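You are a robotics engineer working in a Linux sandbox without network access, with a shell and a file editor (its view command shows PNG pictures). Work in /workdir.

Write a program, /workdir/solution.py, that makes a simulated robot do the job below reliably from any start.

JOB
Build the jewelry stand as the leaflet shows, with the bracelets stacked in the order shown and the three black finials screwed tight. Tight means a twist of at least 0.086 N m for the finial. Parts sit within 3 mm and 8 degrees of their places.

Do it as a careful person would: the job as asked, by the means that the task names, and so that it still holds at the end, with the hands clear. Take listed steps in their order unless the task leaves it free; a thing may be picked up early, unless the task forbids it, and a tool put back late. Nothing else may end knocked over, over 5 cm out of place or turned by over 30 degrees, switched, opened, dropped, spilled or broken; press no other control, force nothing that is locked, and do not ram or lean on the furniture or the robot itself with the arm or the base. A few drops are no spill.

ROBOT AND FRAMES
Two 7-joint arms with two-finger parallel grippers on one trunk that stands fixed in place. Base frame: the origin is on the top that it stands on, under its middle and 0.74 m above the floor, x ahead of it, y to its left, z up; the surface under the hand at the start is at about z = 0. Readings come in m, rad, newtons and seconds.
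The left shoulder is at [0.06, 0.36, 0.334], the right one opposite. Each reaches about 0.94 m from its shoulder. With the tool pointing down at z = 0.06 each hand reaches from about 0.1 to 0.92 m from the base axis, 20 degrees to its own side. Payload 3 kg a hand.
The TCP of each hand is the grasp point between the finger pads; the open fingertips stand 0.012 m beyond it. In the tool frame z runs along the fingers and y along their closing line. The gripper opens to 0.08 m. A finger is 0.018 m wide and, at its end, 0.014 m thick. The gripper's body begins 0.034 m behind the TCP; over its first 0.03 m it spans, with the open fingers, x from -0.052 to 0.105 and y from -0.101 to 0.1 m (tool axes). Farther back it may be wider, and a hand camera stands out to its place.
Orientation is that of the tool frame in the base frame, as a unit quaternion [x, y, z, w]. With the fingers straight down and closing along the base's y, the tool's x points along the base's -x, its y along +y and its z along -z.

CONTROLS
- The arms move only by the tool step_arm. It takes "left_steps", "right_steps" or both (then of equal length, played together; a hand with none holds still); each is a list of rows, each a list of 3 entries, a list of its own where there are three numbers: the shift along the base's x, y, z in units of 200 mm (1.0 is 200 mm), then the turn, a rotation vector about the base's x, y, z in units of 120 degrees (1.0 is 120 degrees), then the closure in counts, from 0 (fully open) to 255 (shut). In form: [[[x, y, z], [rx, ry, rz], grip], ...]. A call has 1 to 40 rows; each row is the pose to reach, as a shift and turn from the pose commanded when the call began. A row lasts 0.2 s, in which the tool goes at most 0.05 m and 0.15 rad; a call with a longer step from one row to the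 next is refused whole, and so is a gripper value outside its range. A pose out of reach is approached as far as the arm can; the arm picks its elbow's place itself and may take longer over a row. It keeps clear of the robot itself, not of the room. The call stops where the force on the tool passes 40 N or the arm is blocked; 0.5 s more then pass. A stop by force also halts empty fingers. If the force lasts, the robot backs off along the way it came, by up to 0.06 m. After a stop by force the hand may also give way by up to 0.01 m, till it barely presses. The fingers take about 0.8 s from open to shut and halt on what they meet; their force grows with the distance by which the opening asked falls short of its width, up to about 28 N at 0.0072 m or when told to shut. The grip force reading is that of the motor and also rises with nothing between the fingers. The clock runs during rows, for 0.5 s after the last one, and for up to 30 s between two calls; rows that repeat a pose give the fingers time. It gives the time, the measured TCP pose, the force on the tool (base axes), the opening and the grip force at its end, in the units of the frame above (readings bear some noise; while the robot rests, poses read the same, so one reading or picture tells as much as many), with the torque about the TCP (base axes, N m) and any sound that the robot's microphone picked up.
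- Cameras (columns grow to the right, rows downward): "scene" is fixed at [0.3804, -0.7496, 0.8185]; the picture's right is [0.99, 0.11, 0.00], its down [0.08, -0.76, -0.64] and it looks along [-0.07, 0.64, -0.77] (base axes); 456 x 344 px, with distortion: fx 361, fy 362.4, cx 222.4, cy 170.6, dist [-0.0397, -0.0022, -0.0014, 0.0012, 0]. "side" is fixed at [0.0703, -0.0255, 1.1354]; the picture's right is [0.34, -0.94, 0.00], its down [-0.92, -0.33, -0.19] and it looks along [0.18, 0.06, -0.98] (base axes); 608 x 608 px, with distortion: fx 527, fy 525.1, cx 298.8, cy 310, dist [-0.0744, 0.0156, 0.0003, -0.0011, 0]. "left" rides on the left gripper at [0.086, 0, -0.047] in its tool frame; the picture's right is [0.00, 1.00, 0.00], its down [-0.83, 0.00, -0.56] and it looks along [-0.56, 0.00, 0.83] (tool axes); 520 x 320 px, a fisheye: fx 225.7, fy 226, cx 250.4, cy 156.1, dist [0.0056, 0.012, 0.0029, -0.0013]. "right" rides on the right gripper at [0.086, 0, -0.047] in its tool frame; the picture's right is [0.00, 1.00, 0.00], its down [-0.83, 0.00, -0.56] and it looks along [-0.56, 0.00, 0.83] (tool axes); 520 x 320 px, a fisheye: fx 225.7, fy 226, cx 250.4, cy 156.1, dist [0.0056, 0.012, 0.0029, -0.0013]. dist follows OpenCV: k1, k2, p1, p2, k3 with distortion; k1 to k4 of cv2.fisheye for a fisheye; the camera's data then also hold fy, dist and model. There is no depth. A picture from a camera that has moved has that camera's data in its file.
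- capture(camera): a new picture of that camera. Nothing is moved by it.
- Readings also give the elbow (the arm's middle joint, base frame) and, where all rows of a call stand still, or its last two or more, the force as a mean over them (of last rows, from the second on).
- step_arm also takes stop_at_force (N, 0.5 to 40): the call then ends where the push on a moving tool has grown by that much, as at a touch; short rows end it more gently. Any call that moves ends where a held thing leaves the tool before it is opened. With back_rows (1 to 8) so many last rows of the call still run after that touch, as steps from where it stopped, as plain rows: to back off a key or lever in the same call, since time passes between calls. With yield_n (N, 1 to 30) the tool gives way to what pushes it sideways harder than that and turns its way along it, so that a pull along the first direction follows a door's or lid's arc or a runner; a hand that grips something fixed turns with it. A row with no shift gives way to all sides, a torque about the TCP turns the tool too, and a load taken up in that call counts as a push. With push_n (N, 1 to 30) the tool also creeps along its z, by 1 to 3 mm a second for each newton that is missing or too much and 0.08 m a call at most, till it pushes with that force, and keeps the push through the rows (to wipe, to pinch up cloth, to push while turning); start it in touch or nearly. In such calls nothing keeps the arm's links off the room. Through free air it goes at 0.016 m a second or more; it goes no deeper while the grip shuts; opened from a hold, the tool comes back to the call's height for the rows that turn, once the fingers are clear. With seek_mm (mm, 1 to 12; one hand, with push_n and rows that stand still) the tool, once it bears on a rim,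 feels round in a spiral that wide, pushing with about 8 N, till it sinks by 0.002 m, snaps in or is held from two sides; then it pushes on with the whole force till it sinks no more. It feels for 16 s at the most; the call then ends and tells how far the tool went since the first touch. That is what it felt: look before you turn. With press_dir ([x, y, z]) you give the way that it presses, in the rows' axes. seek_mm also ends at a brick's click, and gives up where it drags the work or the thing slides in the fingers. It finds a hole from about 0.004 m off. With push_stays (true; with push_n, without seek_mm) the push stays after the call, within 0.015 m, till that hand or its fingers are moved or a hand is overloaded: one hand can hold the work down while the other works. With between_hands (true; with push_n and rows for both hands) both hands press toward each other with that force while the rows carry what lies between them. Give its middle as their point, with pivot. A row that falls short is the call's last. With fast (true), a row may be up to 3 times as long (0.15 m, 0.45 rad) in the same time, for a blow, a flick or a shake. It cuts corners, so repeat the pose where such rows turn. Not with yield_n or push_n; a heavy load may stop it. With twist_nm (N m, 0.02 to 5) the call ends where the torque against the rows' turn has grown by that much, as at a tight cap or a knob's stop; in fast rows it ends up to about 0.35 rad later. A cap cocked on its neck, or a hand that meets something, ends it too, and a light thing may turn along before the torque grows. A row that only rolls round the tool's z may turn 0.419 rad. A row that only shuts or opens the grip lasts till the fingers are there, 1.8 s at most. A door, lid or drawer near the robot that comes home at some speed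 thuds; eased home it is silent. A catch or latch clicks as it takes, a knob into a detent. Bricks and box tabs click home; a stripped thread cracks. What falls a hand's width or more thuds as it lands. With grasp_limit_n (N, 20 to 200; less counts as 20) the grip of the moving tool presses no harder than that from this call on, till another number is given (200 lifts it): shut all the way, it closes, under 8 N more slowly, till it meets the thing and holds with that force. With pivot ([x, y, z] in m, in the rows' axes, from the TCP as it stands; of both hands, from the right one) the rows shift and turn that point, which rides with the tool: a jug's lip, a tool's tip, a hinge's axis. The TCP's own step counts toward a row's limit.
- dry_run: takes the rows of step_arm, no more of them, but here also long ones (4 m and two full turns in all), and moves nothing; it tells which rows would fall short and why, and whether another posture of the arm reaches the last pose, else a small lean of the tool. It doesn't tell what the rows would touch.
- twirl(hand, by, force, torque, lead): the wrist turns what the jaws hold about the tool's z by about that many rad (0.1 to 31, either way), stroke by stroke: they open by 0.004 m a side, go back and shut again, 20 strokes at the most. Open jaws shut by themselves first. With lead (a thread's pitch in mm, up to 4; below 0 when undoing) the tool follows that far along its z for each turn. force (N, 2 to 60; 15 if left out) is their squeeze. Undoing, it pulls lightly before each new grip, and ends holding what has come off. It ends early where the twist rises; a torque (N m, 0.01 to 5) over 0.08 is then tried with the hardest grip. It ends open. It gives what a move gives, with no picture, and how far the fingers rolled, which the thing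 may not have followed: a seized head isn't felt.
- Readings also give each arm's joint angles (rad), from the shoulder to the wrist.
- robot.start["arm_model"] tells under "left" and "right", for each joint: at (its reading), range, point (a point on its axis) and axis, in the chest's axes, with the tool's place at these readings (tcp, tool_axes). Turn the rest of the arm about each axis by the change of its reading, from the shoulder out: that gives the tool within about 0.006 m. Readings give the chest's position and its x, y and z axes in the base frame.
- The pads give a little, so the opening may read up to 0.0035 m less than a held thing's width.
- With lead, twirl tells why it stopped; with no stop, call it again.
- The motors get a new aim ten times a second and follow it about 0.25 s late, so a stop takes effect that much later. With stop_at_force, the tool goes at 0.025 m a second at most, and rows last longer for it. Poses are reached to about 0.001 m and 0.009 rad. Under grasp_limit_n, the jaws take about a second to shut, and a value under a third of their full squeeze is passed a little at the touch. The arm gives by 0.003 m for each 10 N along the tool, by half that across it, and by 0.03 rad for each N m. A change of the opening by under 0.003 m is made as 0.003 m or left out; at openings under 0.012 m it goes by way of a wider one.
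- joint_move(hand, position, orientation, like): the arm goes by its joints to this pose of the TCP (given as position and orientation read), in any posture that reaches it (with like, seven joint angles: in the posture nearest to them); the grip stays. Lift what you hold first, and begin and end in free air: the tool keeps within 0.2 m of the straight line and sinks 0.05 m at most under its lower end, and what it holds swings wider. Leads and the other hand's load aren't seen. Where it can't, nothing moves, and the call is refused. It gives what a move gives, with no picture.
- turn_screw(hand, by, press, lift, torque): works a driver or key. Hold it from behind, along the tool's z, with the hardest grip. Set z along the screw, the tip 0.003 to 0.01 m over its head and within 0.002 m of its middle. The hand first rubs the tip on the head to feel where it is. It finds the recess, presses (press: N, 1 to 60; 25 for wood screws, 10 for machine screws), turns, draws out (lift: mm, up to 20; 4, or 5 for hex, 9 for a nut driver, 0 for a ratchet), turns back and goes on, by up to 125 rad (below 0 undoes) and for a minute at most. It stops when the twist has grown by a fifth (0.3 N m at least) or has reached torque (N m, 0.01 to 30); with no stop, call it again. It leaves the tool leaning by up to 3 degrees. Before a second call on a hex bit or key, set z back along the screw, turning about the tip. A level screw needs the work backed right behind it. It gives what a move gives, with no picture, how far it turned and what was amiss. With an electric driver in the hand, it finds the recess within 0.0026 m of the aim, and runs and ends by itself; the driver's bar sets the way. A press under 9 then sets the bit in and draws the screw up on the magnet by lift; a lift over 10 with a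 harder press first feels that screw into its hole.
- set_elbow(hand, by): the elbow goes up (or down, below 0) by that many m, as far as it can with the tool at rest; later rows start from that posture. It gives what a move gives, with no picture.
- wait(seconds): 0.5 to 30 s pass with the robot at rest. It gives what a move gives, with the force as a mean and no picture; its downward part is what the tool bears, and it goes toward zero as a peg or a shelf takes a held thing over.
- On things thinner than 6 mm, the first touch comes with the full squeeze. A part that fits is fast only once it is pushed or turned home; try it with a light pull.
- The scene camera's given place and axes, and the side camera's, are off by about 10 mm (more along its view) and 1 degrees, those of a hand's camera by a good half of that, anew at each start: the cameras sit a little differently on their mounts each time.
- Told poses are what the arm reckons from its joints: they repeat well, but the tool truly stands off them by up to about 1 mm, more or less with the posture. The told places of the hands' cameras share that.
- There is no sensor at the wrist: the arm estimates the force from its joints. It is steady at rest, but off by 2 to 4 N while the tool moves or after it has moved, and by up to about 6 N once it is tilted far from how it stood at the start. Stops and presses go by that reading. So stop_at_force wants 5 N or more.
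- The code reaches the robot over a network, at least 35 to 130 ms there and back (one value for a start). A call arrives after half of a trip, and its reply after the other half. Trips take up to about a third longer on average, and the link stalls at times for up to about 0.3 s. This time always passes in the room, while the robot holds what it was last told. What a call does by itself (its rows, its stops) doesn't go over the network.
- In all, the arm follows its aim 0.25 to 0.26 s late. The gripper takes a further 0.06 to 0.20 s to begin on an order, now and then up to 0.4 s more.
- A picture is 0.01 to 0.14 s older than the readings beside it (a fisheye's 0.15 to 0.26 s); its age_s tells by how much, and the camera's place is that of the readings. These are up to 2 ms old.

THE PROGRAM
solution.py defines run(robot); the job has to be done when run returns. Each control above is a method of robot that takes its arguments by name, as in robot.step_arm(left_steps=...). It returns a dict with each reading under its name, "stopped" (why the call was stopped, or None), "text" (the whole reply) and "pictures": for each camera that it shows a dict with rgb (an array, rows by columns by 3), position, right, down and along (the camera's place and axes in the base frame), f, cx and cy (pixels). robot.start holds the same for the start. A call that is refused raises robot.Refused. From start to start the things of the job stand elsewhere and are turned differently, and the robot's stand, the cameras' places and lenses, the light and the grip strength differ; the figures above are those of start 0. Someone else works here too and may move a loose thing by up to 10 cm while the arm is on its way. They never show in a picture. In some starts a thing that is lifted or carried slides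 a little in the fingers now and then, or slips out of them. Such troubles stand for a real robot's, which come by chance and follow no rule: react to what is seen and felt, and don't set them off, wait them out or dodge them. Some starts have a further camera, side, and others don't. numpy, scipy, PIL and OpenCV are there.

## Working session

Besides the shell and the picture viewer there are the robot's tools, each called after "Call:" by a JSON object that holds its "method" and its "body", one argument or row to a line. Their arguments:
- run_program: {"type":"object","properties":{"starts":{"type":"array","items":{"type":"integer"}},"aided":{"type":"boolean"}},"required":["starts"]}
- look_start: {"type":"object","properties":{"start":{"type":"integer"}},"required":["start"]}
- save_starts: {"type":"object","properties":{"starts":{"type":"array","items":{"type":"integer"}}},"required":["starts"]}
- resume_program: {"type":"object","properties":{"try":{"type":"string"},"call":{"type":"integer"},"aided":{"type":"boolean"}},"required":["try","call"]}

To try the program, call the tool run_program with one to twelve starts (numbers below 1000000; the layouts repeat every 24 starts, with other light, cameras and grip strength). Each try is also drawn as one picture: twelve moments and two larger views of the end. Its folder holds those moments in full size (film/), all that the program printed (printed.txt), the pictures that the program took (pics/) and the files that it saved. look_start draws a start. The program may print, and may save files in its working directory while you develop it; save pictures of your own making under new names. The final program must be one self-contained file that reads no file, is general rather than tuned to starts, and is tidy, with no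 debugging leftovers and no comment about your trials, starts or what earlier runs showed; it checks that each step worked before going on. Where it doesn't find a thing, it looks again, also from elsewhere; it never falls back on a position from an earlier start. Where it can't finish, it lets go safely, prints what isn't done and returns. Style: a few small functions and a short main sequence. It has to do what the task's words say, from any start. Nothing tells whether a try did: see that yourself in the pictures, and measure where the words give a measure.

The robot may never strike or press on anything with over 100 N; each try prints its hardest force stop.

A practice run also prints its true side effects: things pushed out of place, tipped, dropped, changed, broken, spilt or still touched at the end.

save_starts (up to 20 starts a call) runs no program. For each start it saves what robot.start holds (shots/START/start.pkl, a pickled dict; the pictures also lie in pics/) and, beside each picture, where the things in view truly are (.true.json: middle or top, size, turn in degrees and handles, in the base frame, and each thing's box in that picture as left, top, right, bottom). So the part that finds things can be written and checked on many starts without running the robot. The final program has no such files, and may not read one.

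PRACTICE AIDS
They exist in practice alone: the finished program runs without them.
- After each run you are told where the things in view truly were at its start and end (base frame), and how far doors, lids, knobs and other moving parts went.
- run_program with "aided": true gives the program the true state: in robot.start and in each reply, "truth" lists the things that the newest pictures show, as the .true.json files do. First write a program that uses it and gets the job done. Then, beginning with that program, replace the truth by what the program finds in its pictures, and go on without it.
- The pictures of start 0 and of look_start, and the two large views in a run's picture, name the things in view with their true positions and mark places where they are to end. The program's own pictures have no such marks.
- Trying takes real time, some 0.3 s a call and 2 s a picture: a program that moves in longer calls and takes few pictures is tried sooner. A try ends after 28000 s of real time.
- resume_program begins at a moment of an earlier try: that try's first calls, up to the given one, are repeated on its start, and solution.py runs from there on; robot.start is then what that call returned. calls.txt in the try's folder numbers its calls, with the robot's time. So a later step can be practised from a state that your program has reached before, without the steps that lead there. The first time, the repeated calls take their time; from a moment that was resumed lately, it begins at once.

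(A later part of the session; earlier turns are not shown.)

```bash
cd /workdir && cat src/20_vision.py src/30_kin.py src/40_arm.py
```

```text
# ------------------------------------------------------------------ pictures

def ramp(value, none, full):
    return np.clip((value - none) / (full - none), 0, 1)


class View:
    """A picture of a hand's camera, with the pose of the tool that took it."""

    def __init__(self, arm, picture, tool, opening):
        self.arm, self.picture, self.tool, self.opening = arm, picture, tool, opening
        self.light = cv2.GaussianBlur((np.float32(picture["rgb"]) / 255) ** 2.2, (0, 0), 0.6)
        self.maps = {}

    @property
    def eye(self):
        return self.tool @ self.arm.mount

    def pixels(self, points):
        lens, local = self.picture, carried(inv(self.eye), points)
        angle = np.arctan2(norm(local[:, :2]), local[:, 2])
        spread = angle * np.polyval([*lens["dist"][::-1], 1], np.minimum(angle, 1.5) ** 2)
        return unit(local[:, :2]) * spread[:, None] * [lens["f"], lens["fy"]] + [lens["cx"], lens["cy"]]

    def sees(self, points, others=()):
        """Which points lie in the picture with neither the hand nor another body in front."""
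        lens, pixels = self.picture, self.pixels(points)
        shown = (((pixels > 3) & (pixels < np.subtract(self.light.shape[1::-1], 4))).all(1)
                 & (norm(pixels - [lens["cx"], lens["cy"]]) < 1.06 * lens["f"]))
        hand = [Body(FINGER, self.tool @ turn(side * Z) @ shift(0, self.opening / 2, 0)) for side in (0, np.pi)]
        for body in [*hand, Body(PALM, self.tool), *others]:
            shown[shown] = ~body.hides(place(self.eye), points[shown])
        return shown

    def likeness(self, colour):
        """How well each pixel agrees with a material's colour, from 0 to 1."""
        if colour not in self.maps:
            r, g, b = np.log(255 * self.light ** (1 / 2.2) + 8).transpose(2, 0, 1)
            red, yellow = r - g, g - b
            mat = (red < -0.03) & (red > -0.3) & (yellow > 0.15) & (g > 4.3)
            if mat.sum() > 2000:
                red, yellow = red - np.median(red[mat]) - 0.13, yellow - np.median(yellow[mat]) + 0.30
            bright = np.maximum(r, g)
            lit = ramp(bright - np.percentile(bright, 70), -1.0, -0.5)
            gold = ramp(yellow, 0.48, 0.75) * ramp(red, -0.08, 0.02) * ramp(red, 0.95, 0.75)
            self.maps[colour] = np.float32({
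                "mat": ramp(red, 0.1, -0.05) * ramp(red, -0.45, -0.3) * ramp(yellow, 0.12, 0.2),
                "marble": ramp(red, -0.08, -0.02) * ramp(red, 0.26, 0.19) * ramp(yellow, 0.32, 0.23) * lit,
                "brass": np.maximum(gold, 0.5 * ramp(g, 5.45, 5.55)),
                "yellow": gold,
                "red": ramp(red, 0.45, 0.8) * ramp(yellow, -0.15, 0) * ramp(red - yellow, 0.1, 0.3),
                "teal": ramp(red, -0.22, -0.5),
                "pink": ramp(red - yellow, 0, 0.15) * ramp(red, 0.15, 0.27) * ramp(red, 0.75, 0.6)
                * ramp(yellow, -0.15, -0.05),
                "purple": ramp(red - yellow, 0, 0.25) * ramp(yellow + 0.25 * lit, 0.25, 0.1),
                "black": ramp(bright - np.percentile(bright, 70), -0.65, -1.0) * ramp(red, -0.06, 0.02)
                * ramp(red, 0.45, 0.3) * ramp(yellow, 0.55, 0.4) * ramp(yellow, -0.15, -0.05),
            }[colour])
        return self.maps[colour]


def sampled(image, pixels):
    pixels = np.float32(pixels)
    return cv2.remap(image, pixels[..., 0], pixels[..., 1], cv2.INTER_CUBIC)


def coloured(points, colour, views, others=()):
    """How well the points agree with a colour in the views that see them."""
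    values = np.concatenate([sampled(view.likeness(colour), view.pixels(points)[None])[0][view.sees(points, others)]
                             for view in views])
    return values.sum() / max(1, len(values))


def edge_matches(body, view, reach, by_colour, others):
    """Points on the body's edges, how far out (px) the picture has each edge, how clearly, and its length."""
    points, along, out = body.shape.edges_seen(carried(inv(body.pose), place(view.eye)), by_colour)
    points, along, out = carried(body.pose, points), along @ body.pose[:3, :3].T, out @ body.pose[:3, :3].T
    shown = view.sees(points, others)
    if not shown.any():
        return np.zeros((0, 3)), np.zeros((0, 3)), np.zeros(0), np.zeros(0), np.zeros(0)
    points, along, out = points[shown], along[shown], out[shown]
    pixels = view.pixels(points)
    rates = np.stack([(view.pixels(points + 1e-5 * axis) - pixels) / 1e-5 for axis in (X, Y, Z)], axis=2)
    tangent = unit(np.einsum("nij,nj->ni", rates, along))
    normal = tangent[:, ::-1] * [1, -1]
    normal *= np.where(np.einsum("ni,nij,nj->n", normal, rates, out) < 0, -1, 1)[:, None]

    offsets = np.arange(-reach - 2, reach + 2.1, 0.5)
    image = view.likeness(body.shape.colour) if by_colour else view.light
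    profile = sum(sampled(image, (pixels + k * tangent)[:, None] + offsets[:, None] * normal[:, None])
                  for k in (-1, 0, 1)) / 3
    if by_colour:
        strength, offsets = (profile[:, :-4] - profile[:, 4:]) / 0.3, offsets[2:-2]
    else:
        level = np.sqrt(profile.mean((1, 2)) + 0.003)[:, None]
        strength, offsets = norm(profile[:, 2:] - profile[:, :-2]) / level / 0.05, offsets[1:-1]
    before, at, after = strength[:, :-2], strength[:, 1:-1], strength[:, 2:]
    peaks = np.sqrt(at.clip(0)) * (at >= before) * (at >= after) * np.exp(-0.7 * (offsets[1:-1] / reach) ** 2)
    best = np.arange(len(points)), peaks.argmax(1)
    between = (before[best] - after[best]) / (before[best] - 2 * at[best] + after[best] - 1e-9)
    return (points, np.einsum("ni,nij->nj", normal, rates), offsets[1:-1][best[1]] + 0.25 * between.clip(-1, 1),
            ramp(at[best], 0.25, 1) * (peaks[best] > 0), norm(along))


def refine(body, views, doubt, by_colour=(), by_edges=(3, 2, 2, 1.5), others=(), mount=False):
    """Move the body, and if asked the camera on its mount, till its edges lie on those in the views.

    doubt is how far the pose may be off: mm along and degrees about the base's axes. The other
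    figures are the search widths (px) of the rounds. Gives the share of edges that were found.
    """
    first, arm, found = body.pose, views[0].arm, 0.0
    others = [other for other in others if other is not body]
    stiffness = np.diag(np.r_[np.multiply(doubt, [MM] * 3 + [DEG] * 3), [0.02 if mount else 1e-7] * 6] ** -2.0)
    for colour, reach in [(True, r) for r in by_colour] + [(False, r) for r in by_edges]:
        rows, gaps, clarity, telling = [], [], [], []
        for view in views:
            points, rate, gap, clear, length = edge_matches(body, view, reach, colour, others)
            axes = view.tool[:3, :3]
            rows.append(np.c_[rate, np.cross(points - place(body.pose), rate),
                              -rate @ axes, -np.cross(points - place(view.eye), rate) @ axes])
            gaps, clarity = np.r_[gaps, gap], np.r_[clarity, clear]
            telling = np.r_[telling, 1 / length.clip(0.008, 0.06)]
        if len(gaps) < 12:
            return 0.0
        rows, step = np.concatenate(rows), np.zeros(12)
        pull = stiffness @ np.r_[step_between(body.pose, first), np.zeros(6)]
        for scale in np.geomspace(1, 0.22, 7) * reach:
            weights = 0.5 * clarity / (1 + ((gaps - rows @ step) / scale) ** 2) / max(1, reach / 2) ** 2
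            step = np.linalg.solve((rows.T * weights) @ rows + stiffness, (rows.T * weights) @ gaps + pull)
        body.pose = nudged(body.pose, step[:6])
        if mount:
            arm.mount = nudged(arm.mount, step[6:])
        found = np.average(clarity * np.exp(-0.5 * ((gaps - rows @ step) / 0.7) ** 2), weights=telling)
    return found


CELL = 2 * MM
FLOOR = np.mgrid[-0.06:0.66:CELL, -0.8:0.9:CELL].transpose(1, 2, 0)


def floor_map(views, colour, height, others):
    """The likeness of a colour over a level plane, as the views that see each spot agree on it."""
    points = np.c_[FLOOR.reshape(-1, 2), np.full(FLOOR.size // 2, height)].reshape(*FLOOR.shape[:2], 3)
    total, weight = 0, 0.02
    for view in views:
        coarse = points[::2, ::2].reshape(-1, 3)
        trust = view.sees(coarse, others) * unit(place(view.eye) - coarse)[:, 2] ** 2
        trust = cv2.resize(trust.reshape(points[::2, ::2].shape[:2]), FLOOR.shape[1::-1])
        pixels = view.pixels(points.reshape(-1, 3)).reshape(FLOOR.shape)
        total, weight = total + trust * sampled(view.likeness(colour), pixels), weight + trust
    return np.float32(total / weight)


def footprint_matches(floor, shape, rest, yaws, count):
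    """The best places for a shape that rests so, at any of the yaws: (score, pose), best first."""
    half, scores = int(shape.radius / CELL) + 9, []
    for yaw in yaws:
        mask = np.zeros((2 * half + 1,) * 2, np.uint8)
        for solid in shape.solids:
            cells = carried(turn(yaw * Z) @ rest, solid.skin - shape.middle)[:, 1::-1] / CELL + half
            cv2.fillConvexPoly(mask, cv2.convexHull(np.int32(cells.round())), 1)
        apart = cv2.distanceTransform(1 - mask, cv2.DIST_L2, 3)
        border = (apart > 2) & (apart < 7)
        scores.append(cv2.filter2D(floor, -1, np.float32(mask / mask.sum() - border / border.sum()),
                                   borderType=cv2.BORDER_CONSTANT))
    best, which, matches = np.max(scores, axis=0), np.argmax(scores, axis=0), []
    height = -carried(rest, shape.skin - shape.middle)[:, 2].min()
    for _ in range(count):
        cell = np.unravel_index(best.argmax(), best.shape)
        pose = shift(*FLOOR[cell], height) @ turn(yaws[which[cell]] * Z) @ rest @ shift(-shape.middle)
        matches.append((best[cell], pose))
        taken = np.zeros(best.shape, np.uint8)
        cells = (carried(pose, shape.skin)[:, :2] - FLOOR[0, 0]) / CELL
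        cv2.fillConvexPoly(taken, cv2.convexHull(np.int32(cells[:, ::-1].round())), 1)
        best[cv2.dilate(taken, np.ones((9, 9))) > 0] = -1
    return matches


# ------------------------------------------------------------------ the arm's joints

UPPER_ARM, FOREARM = np.array([0.0825, 0, 0.316]), np.array([-0.0825, 0, 0.384])
WRIST_OFFSET, TOOL_LENGTH = 0.088, 0.207


def spins(axis, angles):
    x, y, z = axis
    cross = np.array([[0, -z, y], [z, 0, -x], [-y, x, 0]])
    angles = np.asarray(angles)[:, None, None]
    return np.eye(3) + np.sin(angles) * cross + (1 - np.cos(angles)) * (cross @ cross)


class Linkage:
    """Forward and inverse kinematics of one arm, for many postures at once."""

    def __init__(self, model, chest):
        self.shoulder = np.add(model["point"][0], chest)
        self.low, self.high = np.transpose(model["range"])
        self.mirror = np.sign(model["axis"][0][2])
        self.signs = np.where(np.arange(7) % 2, 1, self.mirror)

    def frames(self, postures):
        """Each joint's axes and origin, and the tool's pose."""
        angles, axes = np.atleast_2d(postures) * self.signs, [np.eye(3)]
        for i in range(7):
            axes.append(axes[-1] @ spins(Y if i % 2 else Z, angles[:, i]))
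        elbow = self.shoulder + axes[3] @ UPPER_ARM
        wrist = elbow + axes[4] @ FOREARM
        flange = wrist - WRIST_OFFSET * axes[6][..., 0]
        tools = np.tile(np.eye(4), (len(angles), 1, 1))
        tools[:, :3, :3], tools[:, :3, 3] = axes[7], flange + TOOL_LENGTH * axes[7][..., 2]
        return axes[1:], [self.shoulder + 0 * elbow] * 3 + [elbow, wrist, wrist, flange], tools

    def slack(self, postures):
        """The least distance of any joint from its limit."""
        return np.minimum(postures - self.low, self.high - postures).min(-1)

    def postures(self, tool):
        """Postures within the joints' ranges that put the tool at this pose."""
        q7 = np.tile(np.linspace(self.low[6], self.high[6], 130) * self.mirror, 2)
        r6 = tool[:3, :3] @ spins(Z, -q7)
        reach = place(tool) - TOOL_LENGTH * tool[:3, 2] + WRIST_OFFSET * r6[..., 0] - self.shoulder
        a, b = norm(UPPER_ARM), norm(FOREARM)
        x, y, z = np.einsum("nij,ni->jn", r6, reach)
        with np.errstate(invalid="ignore"):
            q4 = (np.arccos((norm(reach) ** 2 - a * a - b * b) / (2 * a * b))
                  + np.arccos(UPPER_ARM @ FOREARM / (a * b)))
            seen = spins(Y, -q4) @ UPPER_ARM + FOREARM
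            q6 = np.repeat([1, -1], 130) * np.arccos(seen[:, 2] / np.hypot(x, z)) - np.arctan2(x, z)
        q5 = np.arctan2(0, seen[:, 0]) - np.arctan2(y, np.cos(q6) * x + np.sin(q6) * z)
        r3 = r6 @ spins(Y, -q6) @ spins(Z, -q5) @ spins(Y, -q4)
        q = np.c_[np.arctan2(r3[:, 1, 2], r3[:, 0, 2]), np.arccos(np.clip(r3[:, 2, 2], -1, 1)),
                  np.arctan2(r3[:, 2, 1], -r3[:, 2, 0]), q4, q5, q6, q7]
        q = np.r_[q, q * [1, -1, 1, 1, 1, 1, 1] + [np.pi, 0, np.pi, 0, 0, 0, 0]] * self.signs
        q = self.low + (q - self.low) % (2 * np.pi)
        return q[self.slack(q) > 0]

    def followed(self, posture, tool, count=6):
        """The postures passed while the tool goes straight to a pose with the least joint motion."""
        passed = [posture]
        for left in [*range(count, 0, -1), 1]:
            axes, origins, now = self.frames(passed[-1])
            about = np.array([axes[i][0, :, 1 if i % 2 else 2] for i in range(7)]) * self.signs[:, None]
            jacobian = np.c_[np.cross(about, place(now) - np.concatenate(origins)), about].T
            step = np.linalg.solve(jacobian @ jacobian.T + 1e-5 * np.eye(6), step_between(now[0], tool) / left)
            passed.append(passed[-1] + jacobian.T @ step)
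        return np.array(passed)


# ------------------------------------------------------------------ one arm

WIDE = 0.08
# The hand as boxes in the tool's frame (mm): low and high x, y and z.
HAND_BOXES = [(-24, 24, -103, 103, -45, -33.5), (-33, 33, -105, 105, -104, -42), (-54, -30, -19, 19, -84, -42.5),
              (30, 85, -12, 12, -99, -62), (76, 106, -20, 20, -75, -47), (85, 116, -20, 20, -87, -59),
              (-45, 45, -45, 45, -160, -96), (-72, -20, -72, 72, -155, -118), (-8, 8, -97, 97, -125, -104)]
FINGER_BOXES = [(-9, 9, 0, 14, -8, 12), (-10.5, 10.5, 0, 21, -20, -5), (-11, 11, 0, 27, -36, -18)]
# The links as balls: the joint that they ride on, their middle and their radius (mm).
LINK_BALLS = [(1, 0, 60, 0, 75), (1, 0, -60, 0, 75), (1, 0, 0, 110, 75), (1, 0, 0, 210, 70),
              (3, 0, 50, 0, 72), (3, 0, -50, 0, 72), (3, -82, 0, 100, 70), (3, -82, 0, 190, 75), (3, -82, 0, 280, 90),
              (4, 0, 55, 0, 62), (4, 0, -55, 0, 62), (6, 0, 0, -35, 58), (6, 0, 0, 40, 55)]
HAND_BALLS = [(6, 0, y, 140, 55) for y in (-70, 0, 70)] + [(6, 90, 0, 140, 45), (6, 0, 0, 190, 60)]
BALLS = LINK_BALLS + HAND_BALLS


def hand_boxes(opening):
    """The hand's boxes as low and high corners."""
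    hand, finger = (np.reshape(boxes, (-1, 3, 2)).transpose(0, 2, 1) * MM for boxes in (HAND_BOXES, FINGER_BOXES))
    finger = finger + opening / 2 * Y
    return np.sort(np.r_[hand, finger, finger * [1, -1, 1]], axis=1)


def hand_corners(opening):
    return hand_boxes(opening)[:, list(product((0, 1), repeat=3)), range(3)].reshape(-1, 3)


class Arm:
    """The controls and readings of one arm, and what it holds."""

    def __init__(self, robot, name):
        self.robot, self.name = robot, name
        self.linkage = Linkage(robot.start["arm_model"][name], robot.start["chest position"])
        self.closure, self.load, self.hold = 0, None, None
        self.read(robot.start)
        eye = np.eye(4)
        eye[:3] = np.transpose([robot.start["pictures"][name][key] for key in ("right", "down", "along", "position")])
        self.mount = inv(self.tool) @ eye

    def read(self, reply):
        self.tool = shift(reply[f"{self.name}_position"])
        self.tool[:3, :3] = Rotation.from_quat(reply[f"{self.name}_orientation"]).as_matrix()
        self.joints = np.array(reply[f"{self.name}_joint angles"])
        self.force = np.array(reply[f"{self.name}_ft_force"])
        self.opening = reply[f"{self.name}_gripper_width"]
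        if self.load:
            self.load.pose = self.tool @ self.hold

    def call(self, control, **arguments):
        try:
            reply = getattr(self.robot, control)(**arguments)
        except self.robot.Refused as refusal:
            raise Trouble(f"{control} was refused: {refusal}")
        self.read(reply)
        return reply

    def steps(self, steps, **options):
        rows = [[(step[:3] / 0.2).tolist(), (step[3:] / (120 * DEG)).tolist(), self.closure] for step in steps]
        return self.call("step_arm", **{f"{self.name}_steps": rows}, **options)

    def slide(self, tool, pace=0.02, **options):
        """Go straight to a pose, by so many metres a row."""
        step = step_between(self.tool, tool)
        count = min(40, int(max(norm(step[:3]) / pace, norm(step[3:]) / 0.12)) + 1)
        return self.steps([step * (i + 1) / count for i in range(count)], **options)

    def swing(self, posture):
        tool = self.linkage.frames(posture)[2][0]
        reply = self.call("joint_move", hand=self.name, position=place(tool).tolist(),
                          orientation=Rotation.from_matrix(tool[:3, :3]).as_quat().tolist(), like=posture.tolist())
        if norm(place(tool) - place(self.tool)) > 5 * MM:
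            raise Trouble(f"the {self.name} arm stopped on its way: {reply['stopped']}")

    def grip(self, opening):
        self.closure = int(np.clip(255 * (1 - opening / WIDE), 0, 255))
        self.steps([np.zeros(6)])

    def look(self):
        self.call("wait", seconds=0.5)
        return View(self, self.robot.capture(camera=self.name)["pictures"][self.name], self.tool, self.opening)

    def balls(self, postures, table):
        """The middles of the balls in each posture, and their radii."""
        axes, origins, _ = self.linkage.frames(postures)
        middles = [origins[joint] + axes[joint] @ np.multiply(middle, MM) for joint, *middle, _ in table]
        return np.stack(middles, axis=1), np.array(table)[:, 4] * MM
```

```bash
cd /workdir && cat src/50_room.py src/60_bench.py
```

```text
# ------------------------------------------------------------------ keeping clear

FAR, RULED_OUT = 0.03, (np.inf, None)


def cheapest(options, price):
    """Of (cost, option) pairs, the one that costs least once price has added to it or ruled it out."""
    best = np.inf, None
    for cost, option in sorted(options, key=lambda pair: pair[0]):
        if cost > best[0] - 0.05:
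            break
        extra, result = price(option)
        if cost + extra < best[0]:
            best = cost + extra, result
    return best


class Room:
    """The free space round one arm, and the ways through it."""

    def __init__(self, bench, arm, without=None, parked=False):
        self.bench, self.arm = bench, arm
        self.tree = cKDTree(np.concatenate([b.skin for b in bench.bodies() if b not in (arm.load, without)]))
        self.points = self.tree.data.T.copy()
        other = bench.other(arm)
        (self.middles,), self.radii = other.balls(bench.parking(other) if parked else other.joints, BALLS)

    def hand_gap(self, tool, opening, touching_down=False):
        """The hand's distance from all things and, unless it is touching down, from the ground."""
        boxes, corners = hand_boxes(opening), carried(tool, hand_corners(opening))
        height = (corners[:, 2] - self.bench.ground(corners)).min()
        if height < MM:
            return 0
        near = np.all([(row > low - FAR) & (row < high + FAR)
                       for row, low, high in zip(self.points, corners.min(0), corners.max(0))], axis=0)
        points = np.float32(tool[:3, :3].T @ (np.c_[self.points[:, near], self.middles.T] - tool[:3, 3:]))
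        squares = np.min([((points - np.minimum(np.maximum(points, low), high)) ** 2).sum(0)
                          for low, high in np.float32(boxes[..., None])], axis=0)
        gap = (np.sqrt(squares) - np.r_[np.zeros(near.sum()), self.radii]).min()
        return min(gap, FAR, FAR if touching_down else height)

    def body_gap(self, body):
        return min(FAR, self.tree.query(body.skin, distance_upper_bound=FAR)[0].min())

    def link_gaps(self, postures):
        middles, radii = self.arm.balls(postures, BALLS)
        links, hand = slice(4, len(LINK_BALLS)), slice(len(LINK_BALLS), None)
        to_things = self.tree.query(middles[:, links], distance_upper_bound=0.1 + FAR)[0] - radii[links]
        to_other = norm(middles[:, :, None] - self.middles) - self.radii - radii[:, None]
        to_itself = norm(middles[:, hand, None] - middles[:, None, :4]) - radii[:4] - radii[hand, None] + 0.02
        return np.min([to_things.min(1), to_other.min((1, 2)), to_itself.min((1, 2))], axis=0).clip(max=FAR)

    def gap(self, posture):
        """The least distance of the arm and its load from anything."""
        arm, tool = self.arm, self.arm.linkage.frames(posture)[2][0]
        gap = min(self.hand_gap(tool, arm.opening), self.link_gaps(posture)[0])
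        if arm.load:
            load = Body(arm.load.shape, tool @ arm.hold)
            gap = min(gap, self.body_gap(load), load.skin[:, 2].min() - MAT_TOP * MM)
        return gap

    def posture_for(self, tool, onward=None):
        """(strain, posture) for a pose from which the tool can go straight on to another."""
        linkage = self.arm.linkage
        postures = linkage.postures(tool)
        postures = postures[(linkage.slack(postures) > 0.04) & (abs(postures[:, [2, 4]]) < 1.2).all(1)]
        if len(postures):
            gaps = self.link_gaps(postures)
            strain = (postures[:, [2, 4]] ** 2).sum(1) + ramp(linkage.slack(postures), 0.3, 0) ** 2 + 1 - gaps / FAR
            for i in [i for i in np.argsort(strain) if gaps[i] > 10 * MM][:6:2]:
                passed = postures[[i]] if onward is None else linkage.followed(postures[i], onward, 3)
                if linkage.slack(passed).min() > 0.03 and self.link_gaps(passed).min() > 5 * MM:
                    return strain[i], postures[i]
        return RULED_OUT

    def passable(self, start, end, margin):
        """Whether the joints can turn evenly from one posture to another."""
        coarse = self.arm.linkage.frames(np.linspace(start, end, 9))[2]
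        ends = place(coarse[[0, -1]])
        if (place(coarse)[:, 2].min() < ends[:, 2].min() - 0.03
                or norm(place(coarse) - np.linspace(*ends, 9)).max() > 0.16):
            return False
        length = norm(np.diff(place(coarse), axis=0)).sum() + 0.12 * abs(np.diff(coarse[:, :3, :3], axis=0)).max(
            (1, 2)).sum()
        share = 0
        while share < 1:
            gap = self.gap(start + share * (end - start))
            if gap < min(15 * MM, margin + 0.1 * length * min(share, 1 - share)):
                return False
            share += max(0.8 * gap, 4 * MM) / (length + 1e-6)
        return True

    def stops(self, posture):
        """Postures to pass through that hold the tool higher than this one does."""
        linkage = self.arm.linkage
        tool = linkage.frames(posture)[2][0]
        out = unit((place(tool) - linkage.shoulder) * [1, 1, 0])
        raised = [linkage.followed(posture, shift(up * Z + by * out) @ tool)[-1]
                  for up, by in product((0.06, 0.15, 0.27), (0, 0.07, 0.15, -0.12))]
        high = [np.array([side, back, 0, bend, 0, np.pi - bend - back, posture[6]])
                for side, (back, bend) in product((0, 0.6), ((-0.5, 2.3), (-0.3, 1.8)))]
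        return [q for q in raised + high if linkage.slack(q) > 0.03 and self.gap(q) > 15 * MM]

    def route(self, goal):
        """The shortest chain of postures that leads clear of everything to the goal."""
        start = self.arm.joints
        margin = 0.7 * min(self.gap(start), self.gap(goal)) - MM
        if self.passable(start, goal, margin):
            return [goal]
        stops, clear = np.array([goal, start] + self.stops(start) + self.stops(goal)), set()
        lengths = norm(stops[:, None] - stops) + 0.3
        while True:
            onward, chain = dijkstra(lengths, indices=0, return_predecessors=True)[1], [1]
            if onward[1] < 0:
                raise Trouble(f"the {self.arm.name} arm has no clear way")
            while chain[-1]:
                a, b = chain[-1], onward[chain[-1]]
                if (a, b) not in clear and not self.passable(stops[a], stops[b], margin):
                    lengths[a, b] = lengths[b, a] = np.inf
                    break
                clear.add((a, b))
                chain.append(b)
            else:
                return stops[chain[1:]]

    def travel(self, goal):
        if goal is None:
            raise Trouble(f"the {self.arm.name} arm cannot get there")
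        for posture in self.route(goal):
            self.arm.swing(posture)


# ------------------------------------------------------------------ finding things

LEVEL = [0.1, 0.01, 0.01]  # doubt in height, roll and pitch of what lies flat


class Bench:
    """The two arms and all that is known to stand round them."""

    def __init__(self, robot):
        self.arms = [Arm(robot, "left"), Arm(robot, "right")]
        self.mat = self.base = None
        self.loose, self.fitted = [], []

    def other(self, arm):
        return self.arms[arm is self.arms[0]]

    def parking(self, arm):
        """The posture in which an arm waits, high over its own end of the mat."""
        aside = np.clip(arm.linkage.mirror * self.mat.middle[1] - 0.11, -0.3, 0) / 0.35
        return np.array([aside, -0.8, 0, 2.3, 0, 1.5, 0])

    def fixtures(self):
        return [Body(FEET, np.eye(4)), Body(RACKS, self.mat.pose), Body(SCREENS, self.mat.pose)]

    def bodies(self):
        return self.fixtures() + [self.base] + self.loose + self.fitted

    def ground(self, points):
        """The height of the table, or of the mat, rack or slab, under each point."""
        height = 0
        for pose, shape in ((self.mat.pose, MAT), (self.mat.pose, RACKS), (self.base.pose, SLAB)):
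            spots = carried(inv(pose), points)[..., :2]
            for low, high in (solid.bounds for solid in shape.solids):
                height = np.maximum(height, (high[2] + pose[2, 3]) * ((spots > low[:2]) & (spots < high[:2])).all(-1))
        return height


def make_way(bench, arm):
    other = bench.other(arm)
    if abs(other.joints - bench.parking(other)).max() > 0.15:
        Room(bench, other).travel(bench.parking(other))


def look_at(bench, arm, point, distance, yaw, pitch, baseline=0.0, body=None):
    """Take a view of a point from about that side, or two views a baseline apart."""
    room, others = Room(bench, arm), [b for b in bench.bodies() if b is not body]

    def ends(tool):
        return [tool @ shift(0, side * baseline, 0) for side in (-0.5, 0.5)]

    def price(tool):
        if min(room.hand_gap(end, arm.opening) for end in (tool, *ends(tool))) < 0.018:
            return RULED_OUT
        hidden = sum(other.hides(place(end @ arm.mount), body.skin[::9]).mean()
                     for other, end in product(others, ends(tool))) if body else 0
        strain, posture = room.posture_for(*ends(tool))
        return strain + 5 * hidden, posture

    options = []
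    for turned, tipped, farther in product(np.arange(-6, 6) * 0.52, np.arange(-3, 4) * 0.2, (0, 0.05, 0.11)):
        tool = downward(yaw + turned, pitch + tipped)
        options.append((abs(turned) + 2 * abs(tipped) + 25 * farther,
                        shift(point - carried(tool @ arm.mount, (distance + farther) * Z)) @ tool))
    room.travel(cheapest(options, price)[1])
    views = [arm.look()]
    if baseline:
        arm.slide(arm.tool @ shift(0, baseline, 0), 0.04)
        views.append(arm.look())
    return views


def find_mat(bench, views):
    score, pose = footprint_matches(floor_map(views, "mat", 0.006, []), MAT, np.eye(4), np.arange(-5, 6) * 0.07, 1)[0]
    if score < 0.25:
        raise Trouble("the mat is not in view")
    bench.mat = Body(MAT, pose)
    refine(bench.mat, views, [30, 30, *LEVEL, 5], (12, 8, 5, 3), ())


def find_base(bench, views):
    floor = floor_map(views, "marble", 0.024, bench.fixtures())
    score, pose = footprint_matches(floor, SLAB, np.eye(4), np.arange(36) * 5 * DEG, 1)[0]
    if score < 0.3:
        raise Trouble("the base is not in view")
    slab = Body(SLAB, shift(0, 0, MAT_TOP * MM) @ pose)
    refine(slab, views, [30, 30, *LEVEL, 5], (10, 6, 4), ())
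    fit_base(bench, views, slab.pose)


def fit_base(bench, views, pose):
    """Fit the base, whichever way round it stands, to a slab at this pose."""
    ways = [Body(BASE, pose @ turn(angle * Z)) for angle in (0, np.pi)]
    bench.base = max(ways, key=lambda base: refine(base, views, [5, 5, 1, 1, 1, 2]))


def find_standing_posts(bench, views):
    """Tell which post stands in which slot of the holder, by where the brass ends."""
    def fit(post):
        refine(post, views, [2, 2, 0.1, 0.2, 0.2, 0.2], (), (3, 2, 2), bench.fixtures())
        under, over = (coloured(carried(post.pose, 2 * post.shape.middle + np.outer(heights, MM * Z)), "brass", views)
                       for heights in (range(-45, -10, 3), range(8, 30, 3)))
        return under - over

    posts = [[Part(KINDS[f"{size} post"], bench.mat.pose @ shift(np.r_[slot, MAT_TOP] * MM)) for slot in HOLDER_SLOTS]
             for size in POST_LENGTHS]
    fits = np.array([[fit(post) for post in row] for row in posts])
    print(fits.ravel())
    return [posts[i][j] for i, j in zip(*linear_sum_assignment(-fits)) if fits[i, j] > 0.3]


def find_lying(bench, views, kind, count):
    """The parts of a kind that lie on the table, the surest first."""
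    others = bench.bodies()
    floor = floor_map(views, kind.shape.colour, min(0.02, kind.shape.middle[2] + 0.003), others)
    floor *= (abs(FLOOR - bench.mat.middle[:2] + [0.06, 0]) < [0.3, 0.6]).all(-1)
    found = []
    yaws = [0] if kind.turns == ROUND else np.arange(24) * 7.5 * DEG
    for score, pose in footprint_matches(floor, kind.shape, np.eye(4), yaws, count + 2):
        part = Part(kind, shift(0, 0, bench.ground(place(pose))) @ pose)
        found.append((score * refine(part, views, [5, 5, 4, 3, 3, 5], (5, 3, 2), (), others), part))
        print("%s %.2f %.2f" % (kind.name, score, found[-1][0] / (score + 1e-9)), (part.middle * 1000).round())
    return [part for score, part in sorted(found, key=lambda f: -f[0])[:count] if score > 0.05]


def first_look(bench):
    for arm in bench.arms:
        arm.slide(shift(-0.02, 0, 0.38 - arm.tool[2, 3]) @ arm.tool, 0.04)
        arm.slide(shift(0.37, arm.tool[1, 3], 0.36) @ downward(0, 34 * DEG), 0.04)
    views = [arm.look() for arm in bench.arms]
    find_mat(bench, views)
    find_base(bench, views)
    bench.loose = [Part(KINDS["tall post"], bench.mat.pose @ shift(np.r_[slot, 20] * MM)) for slot in HOLDER_SLOTS]


def calibrate(bench, arm):
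    """Find how the camera truly sits on the hand, from views of the base from several sides."""
    make_way(bench, arm)
    views = [look_at(bench, arm, bench.base.middle, distance, arm.linkage.mirror * yaw * DEG, pitch * DEG)[0]
             for distance, yaw, pitch in [(0.3, 0, 34), (0.24, -50, 5), (0.22, 45, 20), (0.26, 110, 0), (0.26, 190, 25)]]
    slab = Body(SLAB, bench.base.pose)
    refine(slab, views, [20, 20, 2, 2, 2, 5], (16, 10, 6, 4), (), mount=True)
    fit_base(bench, views, slab.pose)
    fit = refine(bench.base, views, [20, 20, 5, 3, 3, 5], (), (4, 3, 2, 2, 1.5), mount=True)
    print("calibrated", arm.name, fit, place(arm.mount) * 1000, bench.base.middle * 1000, lean(bench.base.pose) / DEG)
    if fit < 0.4:
        raise Trouble(f"the {arm.name} camera's views of the base do not agree")
    return views


def survey(bench, views):
    """Look over the whole table and find every part that is not fitted yet."""
    for arm in bench.arms[::-1]:
        make_way(bench, arm)
        for along in (0.1, 0.4):
            point = bench.mat.middle - [0.06, arm.linkage.mirror * along, 0]
            views = views + look_at(bench, arm, point, 0.33, 0, 30 * DEG)
    take_stock(bench, views)


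def take_stock(bench, views):
    refine(bench.mat, views, [10, 10, *LEVEL, 2], (6, 4, 3), (), bench.bodies())
    bench.loose = find_standing_posts(bench, views)
    for kind in KINDS.values():
        missing = kind.count - sum(part.kind is kind for part in bench.fitted + bench.loose)
        if missing > 0:
            bench.loose += find_lying(bench, views, kind, missing)


def rests(kind):
    """The turns from upright in which a part may have come to rest."""
    if kind.name == "bar":
        return [angle * DEG * X for angle in (0, 30, -30, 90, -90, 180)]
    angles = {"finial": (30, 90), "cone": (100,), "column": (90,)}.get(kind.name, ())
    return [0 * X] + [angle * DEG * turn(k * np.pi / 4 * Z)[:3, 0] for angle, k in product(angles, range(8))]


def settle(bench, part, views):
    """Fit a part closely, trying each way in which it may rest. Gives the share of its edges found."""
    fits = []
    for rest in rests(part.kind):
        pose = shift(part.middle) @ turn(heading(part.pose) * Z) @ turn(rest) @ shift(-part.shape.middle)
        body, others = Body(part.shape, pose), [b for b in bench.bodies() if b is not part]
        refine(body, views, [10, 10, 6, 2, 2, 6], (12, 7), (), others)
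        fit = refine(body, views, [5, 5, 5, 12, 12, 8], (4, 3), (2, 2, 1.5), others)
        sunk = np.percentile(bench.ground(body.skin) - body.skin[:, 2], 98) - 2 * MM
        fits.append((fit - 30 * max(0, sunk) - 0.02 * lean(body.pose), body.pose))
    print(np.array([f[0] for f in fits]) * 100)
    fit, part.pose = max(fits, key=lambda f: f[0])
    flat = Body(part.shape, shift(*part.middle[:2], 0) @ turn(heading(part.pose) * Z))
    flat.pose = shift(bench.ground(flat.skin).max() * Z) @ flat.pose
    print("  settle %s fit %.2f lean %.1f off flat %.1f" % (part.kind.name, fit, lean(part.pose) / DEG, norm(flat.skin - part.skin).max() / MM), part.middle / MM)
    if norm(flat.skin - part.skin).max() < 2.6 * MM and part.kind.turns != 4:
        refine(flat, views, [3, 3, 0.5, 0.01, 0.01, 3], (), (2, 1.5), others)
        part.pose = flat.pose
    return fit


def inspect(bench, arm, part):
    """Look closely at a loose part from several sides and fit it."""
    away = part.middle - arm.linkage.shoulder
    yaw, distance = np.arctan2(away[1], away[0]), 0.12 + 0.7 * part.shape.radius + part.shape.middle[2]
    views = look_at(bench, arm, part.middle, distance, yaw, 0, 0.1, part)
    if part.kind.name in ("bar", "finial"):
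        views += look_at(bench, arm, part.middle, distance, heading(arm.tool) + np.pi - 1.3 * np.sign(yaw), 0.2, 0.1, part)
    if settle(bench, part, views) < 0.35:
        raise Trouble(f"the {part.kind.name} is not where it was")
    return views
```

```bash
cd /workdir && cat src/70_handling.py src/80_fit.py dev.py e2.py build.sh p.sh ed.py
```

```text
# ------------------------------------------------------------------ taking and putting down

DETOUR = 6.0  # the cost of putting a part down once more on its way
PITCHES = np.array([0, 12, -12, 22, -22, -29, 33, 44]) * DEG


@dataclass
class Grasp:
    tool: np.ndarray
    hover: np.ndarray
    hold: np.ndarray
    opening: float
    exact: bool


def handles(part):
    """(cost, spot, yaw, skew) for the places to pinch a part; the pinch turns it by the skew."""
    kind, pose = part.kind, part.pose
    along = pose[:3, 0 if kind.turns == 2 or lean(pose) < 12 * DEG else 2]
    yaw = np.arctan2(along[1], along[0])
    if kind.turns == 2:
        for off, skew, k in product((0, 0.026, -0.026, 0.05, -0.05), np.array([0, 20, -20, 40, -40, 55, -55]) * DEG, range(2)):
            spot = carried(pose, np.array([off, 0, 0.005])) + (kind.grip * MM - 0.005) * Z * (lean(pose) < 1)
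            yield 40 * abs(off) + 4 * abs(skew), spot, yaw + k * np.pi + skew, skew
    else:
        spot = carried(pose, kind.grip * MM * Z) if lean(pose) < 12 * DEG or kind.turns == 4 else part.middle
        for k in range(kind.turns):
            angle = 2 * np.pi * k / kind.turns
            across = abs(np.sin(lean(pose)) * np.sin(angle))
            if across < 0.45:
                yield 6 * across, spot, yaw + angle, 0


def grasps(bench, part):
    """(cost, grasp) for the ways of taking a part with the fingers closing level."""
    kind, skin, palm = part.kind, part.skin, hand_boxes(WIDE)[:len(HAND_BOXES), :, None]
    for (cost, spot, yaw, skew), pitch in product(handles(part), PITCHES):
        tool = shift(spot) @ downward(yaw, pitch)
        x, y, _ = carried(inv(tool), skin).T
        sides = np.percentile(y[abs(x) < 0.012], [0, 100])
        tool, opening = tool @ shift(sides.mean() * Y), min(WIDE, np.ptp(sides) + 0.01)
        squeezed = shift(place(tool)) @ turn(skew * Z) @ shift(-place(tool)) @ part.pose
        tips = carried(tool, np.array([(x, y, 0.012) for x in (-0.01, 0, 0.01)
                                       for y in np.linspace(-1, 1, 19) * (opening / 2 + 0.016)]))
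        raised = max(0, (bench.ground(tips) - tips[:, 2]).max() + 1.6 * MM)
        tool = shift(raised * Z) @ tool
        hold = inv(tool) @ squeezed
        held = carried(hold, kind.shape.skin)
        bite = 0.012 - held[abs(held[:, 0]) < 0.008, 2].min(initial=1)
        back = -tool[:3, 2] if abs(pitch) > 20 * DEG and kind.turns != 4 else Z
        exact = (kind.turns == 4 or lean(part.pose) < kind.askew * DEG) and not (
            (kind.name == "bar" and cost) or (kind.name == "finial" and pitch))
        if bite > 5 * MM and not ((held > palm[:, 0]) & (held < palm[:, 1])).all(-1).any():
            yield (cost + 4 * abs(pitch) + 150 * raised + 3 * ramp(bite, 8 * MM, 5 * MM) + DETOUR * (not exact),
                   Grasp(tool, shift(0.055 * back) @ tool, hold, opening, exact))


def approach(room, tool, hover, opening):
    """(cost, posture) for hovering so that the hand can go straight in to a pose."""
    gap = room.hand_gap(tool, opening, True)
    for share in (0.2, 0.55):
        gap = min(gap, room.hand_gap(tool + share * (hover - tool), opening, True)) if gap > 1.5 * MM else 0
    if gap < 1.5 * MM or room.hand_gap(hover, opening) < 5 * MM:
        return RULED_OUT
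    strain, posture = room.posture_for(hover, tool)
    return strain + 1.5 * ramp(gap, 12 * MM, 0), posture


def plan_put(room, kind, hold, poses, rise):
    """(cost, (pose, posture)) for bringing a held part down to the best of these poses."""
    def price(pose):
        tool = pose @ inv(hold)
        cost, posture = approach(room, tool, shift(rise * Z) @ tool, min(WIDE, (kind.width + 10) * MM))
        return cost, (pose, posture)

    def twist(tool):
        return 1 + unit(place(tool) - room.arm.linkage.shoulder)[:2] @ tool[:2, 0]

    return cheapest([(0.5 * twist(pose @ inv(hold)), pose) for pose in poses], price)


def ways_round(kind, pose):
    return [pose @ turn(2 * np.pi * k / kind.turns * Z) for k in range(kind.turns)]


def plan_seat(room, kind, hold, seat):
    return plan_put(room, kind, hold, ways_round(kind, seat.pose), kind.entry * MM + 0.025)


def resting(kind, hold):
    """The turn of a held part that leaves it as nearly upright as the hand can near the table."""
    poses = [downward(0, pitch) @ hold for pitch in np.arange(PITCHES.min(), PITCHES.max() + DEG / 2, DEG)]
    return min(poses, key=lambda pose: abs(pose[2, 0]) if kind.turns == 2 else lean(pose))


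def plan_take(room, part, seat):
    """(cost, (grasp, posture over it, whether the part can go straight to its seat)) for the best grasp."""
    fitting = {}

    def price(grasp):
        cost, posture = approach(room, grasp.tool, grasp.hover, grasp.opening)
        if posture is None:
            return RULED_OUT
        pitch = round(grasp.tool[2, 0], 2)
        if grasp.exact and pitch not in fitting:
            fitting[pitch] = plan_seat(room, part.kind, grasp.hold, seat)[0]
        if grasp.exact and fitting[pitch] < DETOUR:
            return cost + fitting[pitch], (grasp, posture, True)
        topple = 10 * lean(resting(part.kind, grasp.hold)) * (part.kind.turns != 2)
        return cost + DETOUR * grasp.exact + topple, (grasp, posture, False)

    return cheapest(grasps(room.bench, part), price)


def choose(bench, kind, seat):
    """The arm and the loose part that suit a seat best."""
    def price(pair):
        arm, part = pair
        return plan_take(Room(bench, arm, part, parked=True), part, seat)[0], pair

    def stretch(arm, point):
        reach = norm((point - arm.linkage.shoulder)[:2])
        return 3 * reach + 40 * max(0, reach - 0.6)

    pairs = [(2 * stretch(arm, part.middle) + stretch(arm, place(seat.pose)), (arm, part))
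             for arm, part in product(bench.arms, bench.loose) if part.kind is kind]
    pair = cheapest(pairs, price)[1]
    if pair is None:
        raise Trouble(f"no {kind.name} is " + ("within reach" if pairs else "in sight"))
    return pair


def free_spots(room, kind, hold):
    """(cost, poses) for the level, free spots near the arm where a held part could be put down."""
    bench, rest = room.bench, resting(kind, hold)
    rest[:3, 3] = 0
    rest = rest @ shift(-kind.shape.middle)
    hand = carried(rest @ inv(hold), hand_corners(WIDE))
    rest = shift(-min(carried(rest, kind.shape.skin)[:, 2].min(), hand[:, 2].min() - 1.2 * MM) * Z) @ rest
    for x, y in product(np.arange(-0.1, 0.11, 0.02), np.arange(-0.56, 0.57, 0.02)):
        spot = carried(bench.mat.pose, np.array([x, y, 0]))
        spot[2] = bench.ground(spot)
        reach, gap = norm((spot - room.arm.linkage.shoulder)[:2]), room.tree.query(spot)[0]
        if 0.32 < reach < 0.7 and gap > kind.width * MM / 2 + 0.018 and spot[2] < 0.01:
            yield (3 * reach + 3 * ramp(gap - kind.shape.radius, 0.06, -0.03) + 2 * (spot[2] == 0),
                   [shift(spot) @ turn(k * np.pi / 6 * Z) @ rest for k in range(12)])


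def plan_rest(room, kind, hold):
    def roomy(pose):
        body = Body(kind.shape, pose)
        wider = body.skin + 0.008 * unit(body.skin - body.middle)
        return np.ptp(room.bench.ground(wider)) == 0 and room.body_gap(body) > 0.018

    plan = cheapest(free_spots(room, kind, hold), lambda poses: plan_put(room, kind, hold, filter(roomy, poses), 0.04))[1]
    if plan is None:
        raise Trouble(f"there is no free spot for the {kind.name}")
    return plan


# ------------------------------------------------------------------ fitting

@dataclass
class Seat:
    """Where a part belongs, as a spot (mm) on the body that carries it."""
    carrier: Body
    spot: tuple
    short: float = 0  # how far over its place the part is let go

    @property
    def home(self):
        return self.carrier.pose @ shift(np.multiply(self.spot, MM))

    @property
    def pose(self):
        return self.home @ shift(self.short * MM * Z)


def leaflet(bench):
    """The leaflet's steps in their order, as the kind of part and its seat."""
    def fitted(name):
        return next(part for part in bench.fitted if part.kind.name == name)

    for peg in CONE_PEGS:
        yield "cone", Seat(bench.base, (*peg, MARBLE_TOP))
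    yield "column", Seat(bench.base, (*COLUMN_PEG, MARBLE_TOP))
    yield "cup", Seat(bench.base, (*RECESS, MARBLE_TOP - 5))
    for level, colour in enumerate(BRACELET_ORDER):
        yield f"{colour} bracelet", Seat(fitted("column"), (0, 0, 16 * level), max(0, 22 - 16 * level))
    for size, socket in SOCKETS.items():
        yield f"{size} post", Seat(bench.base, (*socket, MARBLE_TOP))
    for name, depth in (("bar", 19), ("finial", 9)):
        for size in sorted(POST_LENGTHS, key=POST_LENGTHS.get):
            yield name, Seat(fitted(f"{size} post"), (0, 0, POST_LENGTHS[size] - depth))


# ---- dev wrapper: saves views, logs calls
import pickle,time,traceback
np.set_printoptions(precision=2,suppress=True,linewidth=170)
LOG=[]; TAG=['']; TRUTH=[None]
def _look(self):
    self.call("wait", seconds=0.5); r=self.robot.capture(camera=self.name); p=r["pictures"][self.name]
    TRUTH[0]=r.get('truth')
    q=dict(p); q['rgb']=cv2.imencode('.png',np.uint8(p['rgb']))[1]
    LOG.append(dict(arm=self.name,picture=q,tool=self.tool,opening=self.opening,mount=self.mount,tag=TAG[0],truth=r.get('truth'),hold=self.hold,bodies=[(getattr(getattr(b,'kind',0),'name','base' if b.shape is BASE else 'mat'),b.pose,b in B[0].fitted) for b in [B[0].mat,B[0].base]+B[0].loose+B[0].fitted if b]))
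    v=View(self,p,self.tool,self.opening); v.index=len(LOG)-1
    return v
Arm.look=_look; B=[]
_init=Bench.__init__
def _i(self,robot): _init(self,robot); B.append(self)
Bench.__init__=_i
def wrap(main):
    def run(robot):
        t=time.time()
        try: main(robot)
        except Exception: print(traceback.format_exc())
        pickle.dump(LOG,open('views.pkl','wb')); print('real %.0f s cpu %.0f s views %d'%(time.time()-t,time.process_time(),len(LOG))); print(' '*3000)
    return run
@wrap
def run(robot):
    bench=Bench(robot); TAG[0]='first'; first_look(bench); TAG[0]='cal'
    views=[v for arm in bench.arms for v in calibrate(bench,arm)]
    TAG[0]='survey'; survey(bench,views)
    arm=bench.arms[0]
    for i,p in enumerate(bench.loose):
        if p.kind.name in('bar','finial'):
            TAG[0]=f'{p.kind.name} {i}'; d=p.middle-arm.linkage.shoulder
            try: look_at(bench,arm,p.middle,0.17,np.arctan2(d[1],d[0]),10*DEG,0.12,p); print(TAG[0],p.middle*1000,heading(arm.tool)/DEG+180,arm.joints)
            except Trouble as e: print(TAG[0],p.middle,e)
#!/bin/bash
# build.sh [extra.py]: concatenate modules (and a dev file) into solution.py
cd /workdir; cat src/[0-9]*.py $@ > solution.py; python3 -m py_compile solution.py && wc -l solution.py
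#!/bin/bash
# p.sh RUN [grep-pattern]
for f in runs/$1*/printed.txt; do echo "== $(basename $(dirname $f))"; grep -v '^ *$' $f | grep -E "${2:-.}" | cut -c1-${3:-200}; done
def sub(f,a,b,n=1):
    f=f if '/' in f or f.endswith('.py') else __import__('glob').glob(f'/workdir/src/{f}*.py')[0]
    s=open(f).read(); assert s.count(a)==n or (n==0 and a in s),(f,a,s.count(a)); open(f,'w').write(s.replace(a,b))
```

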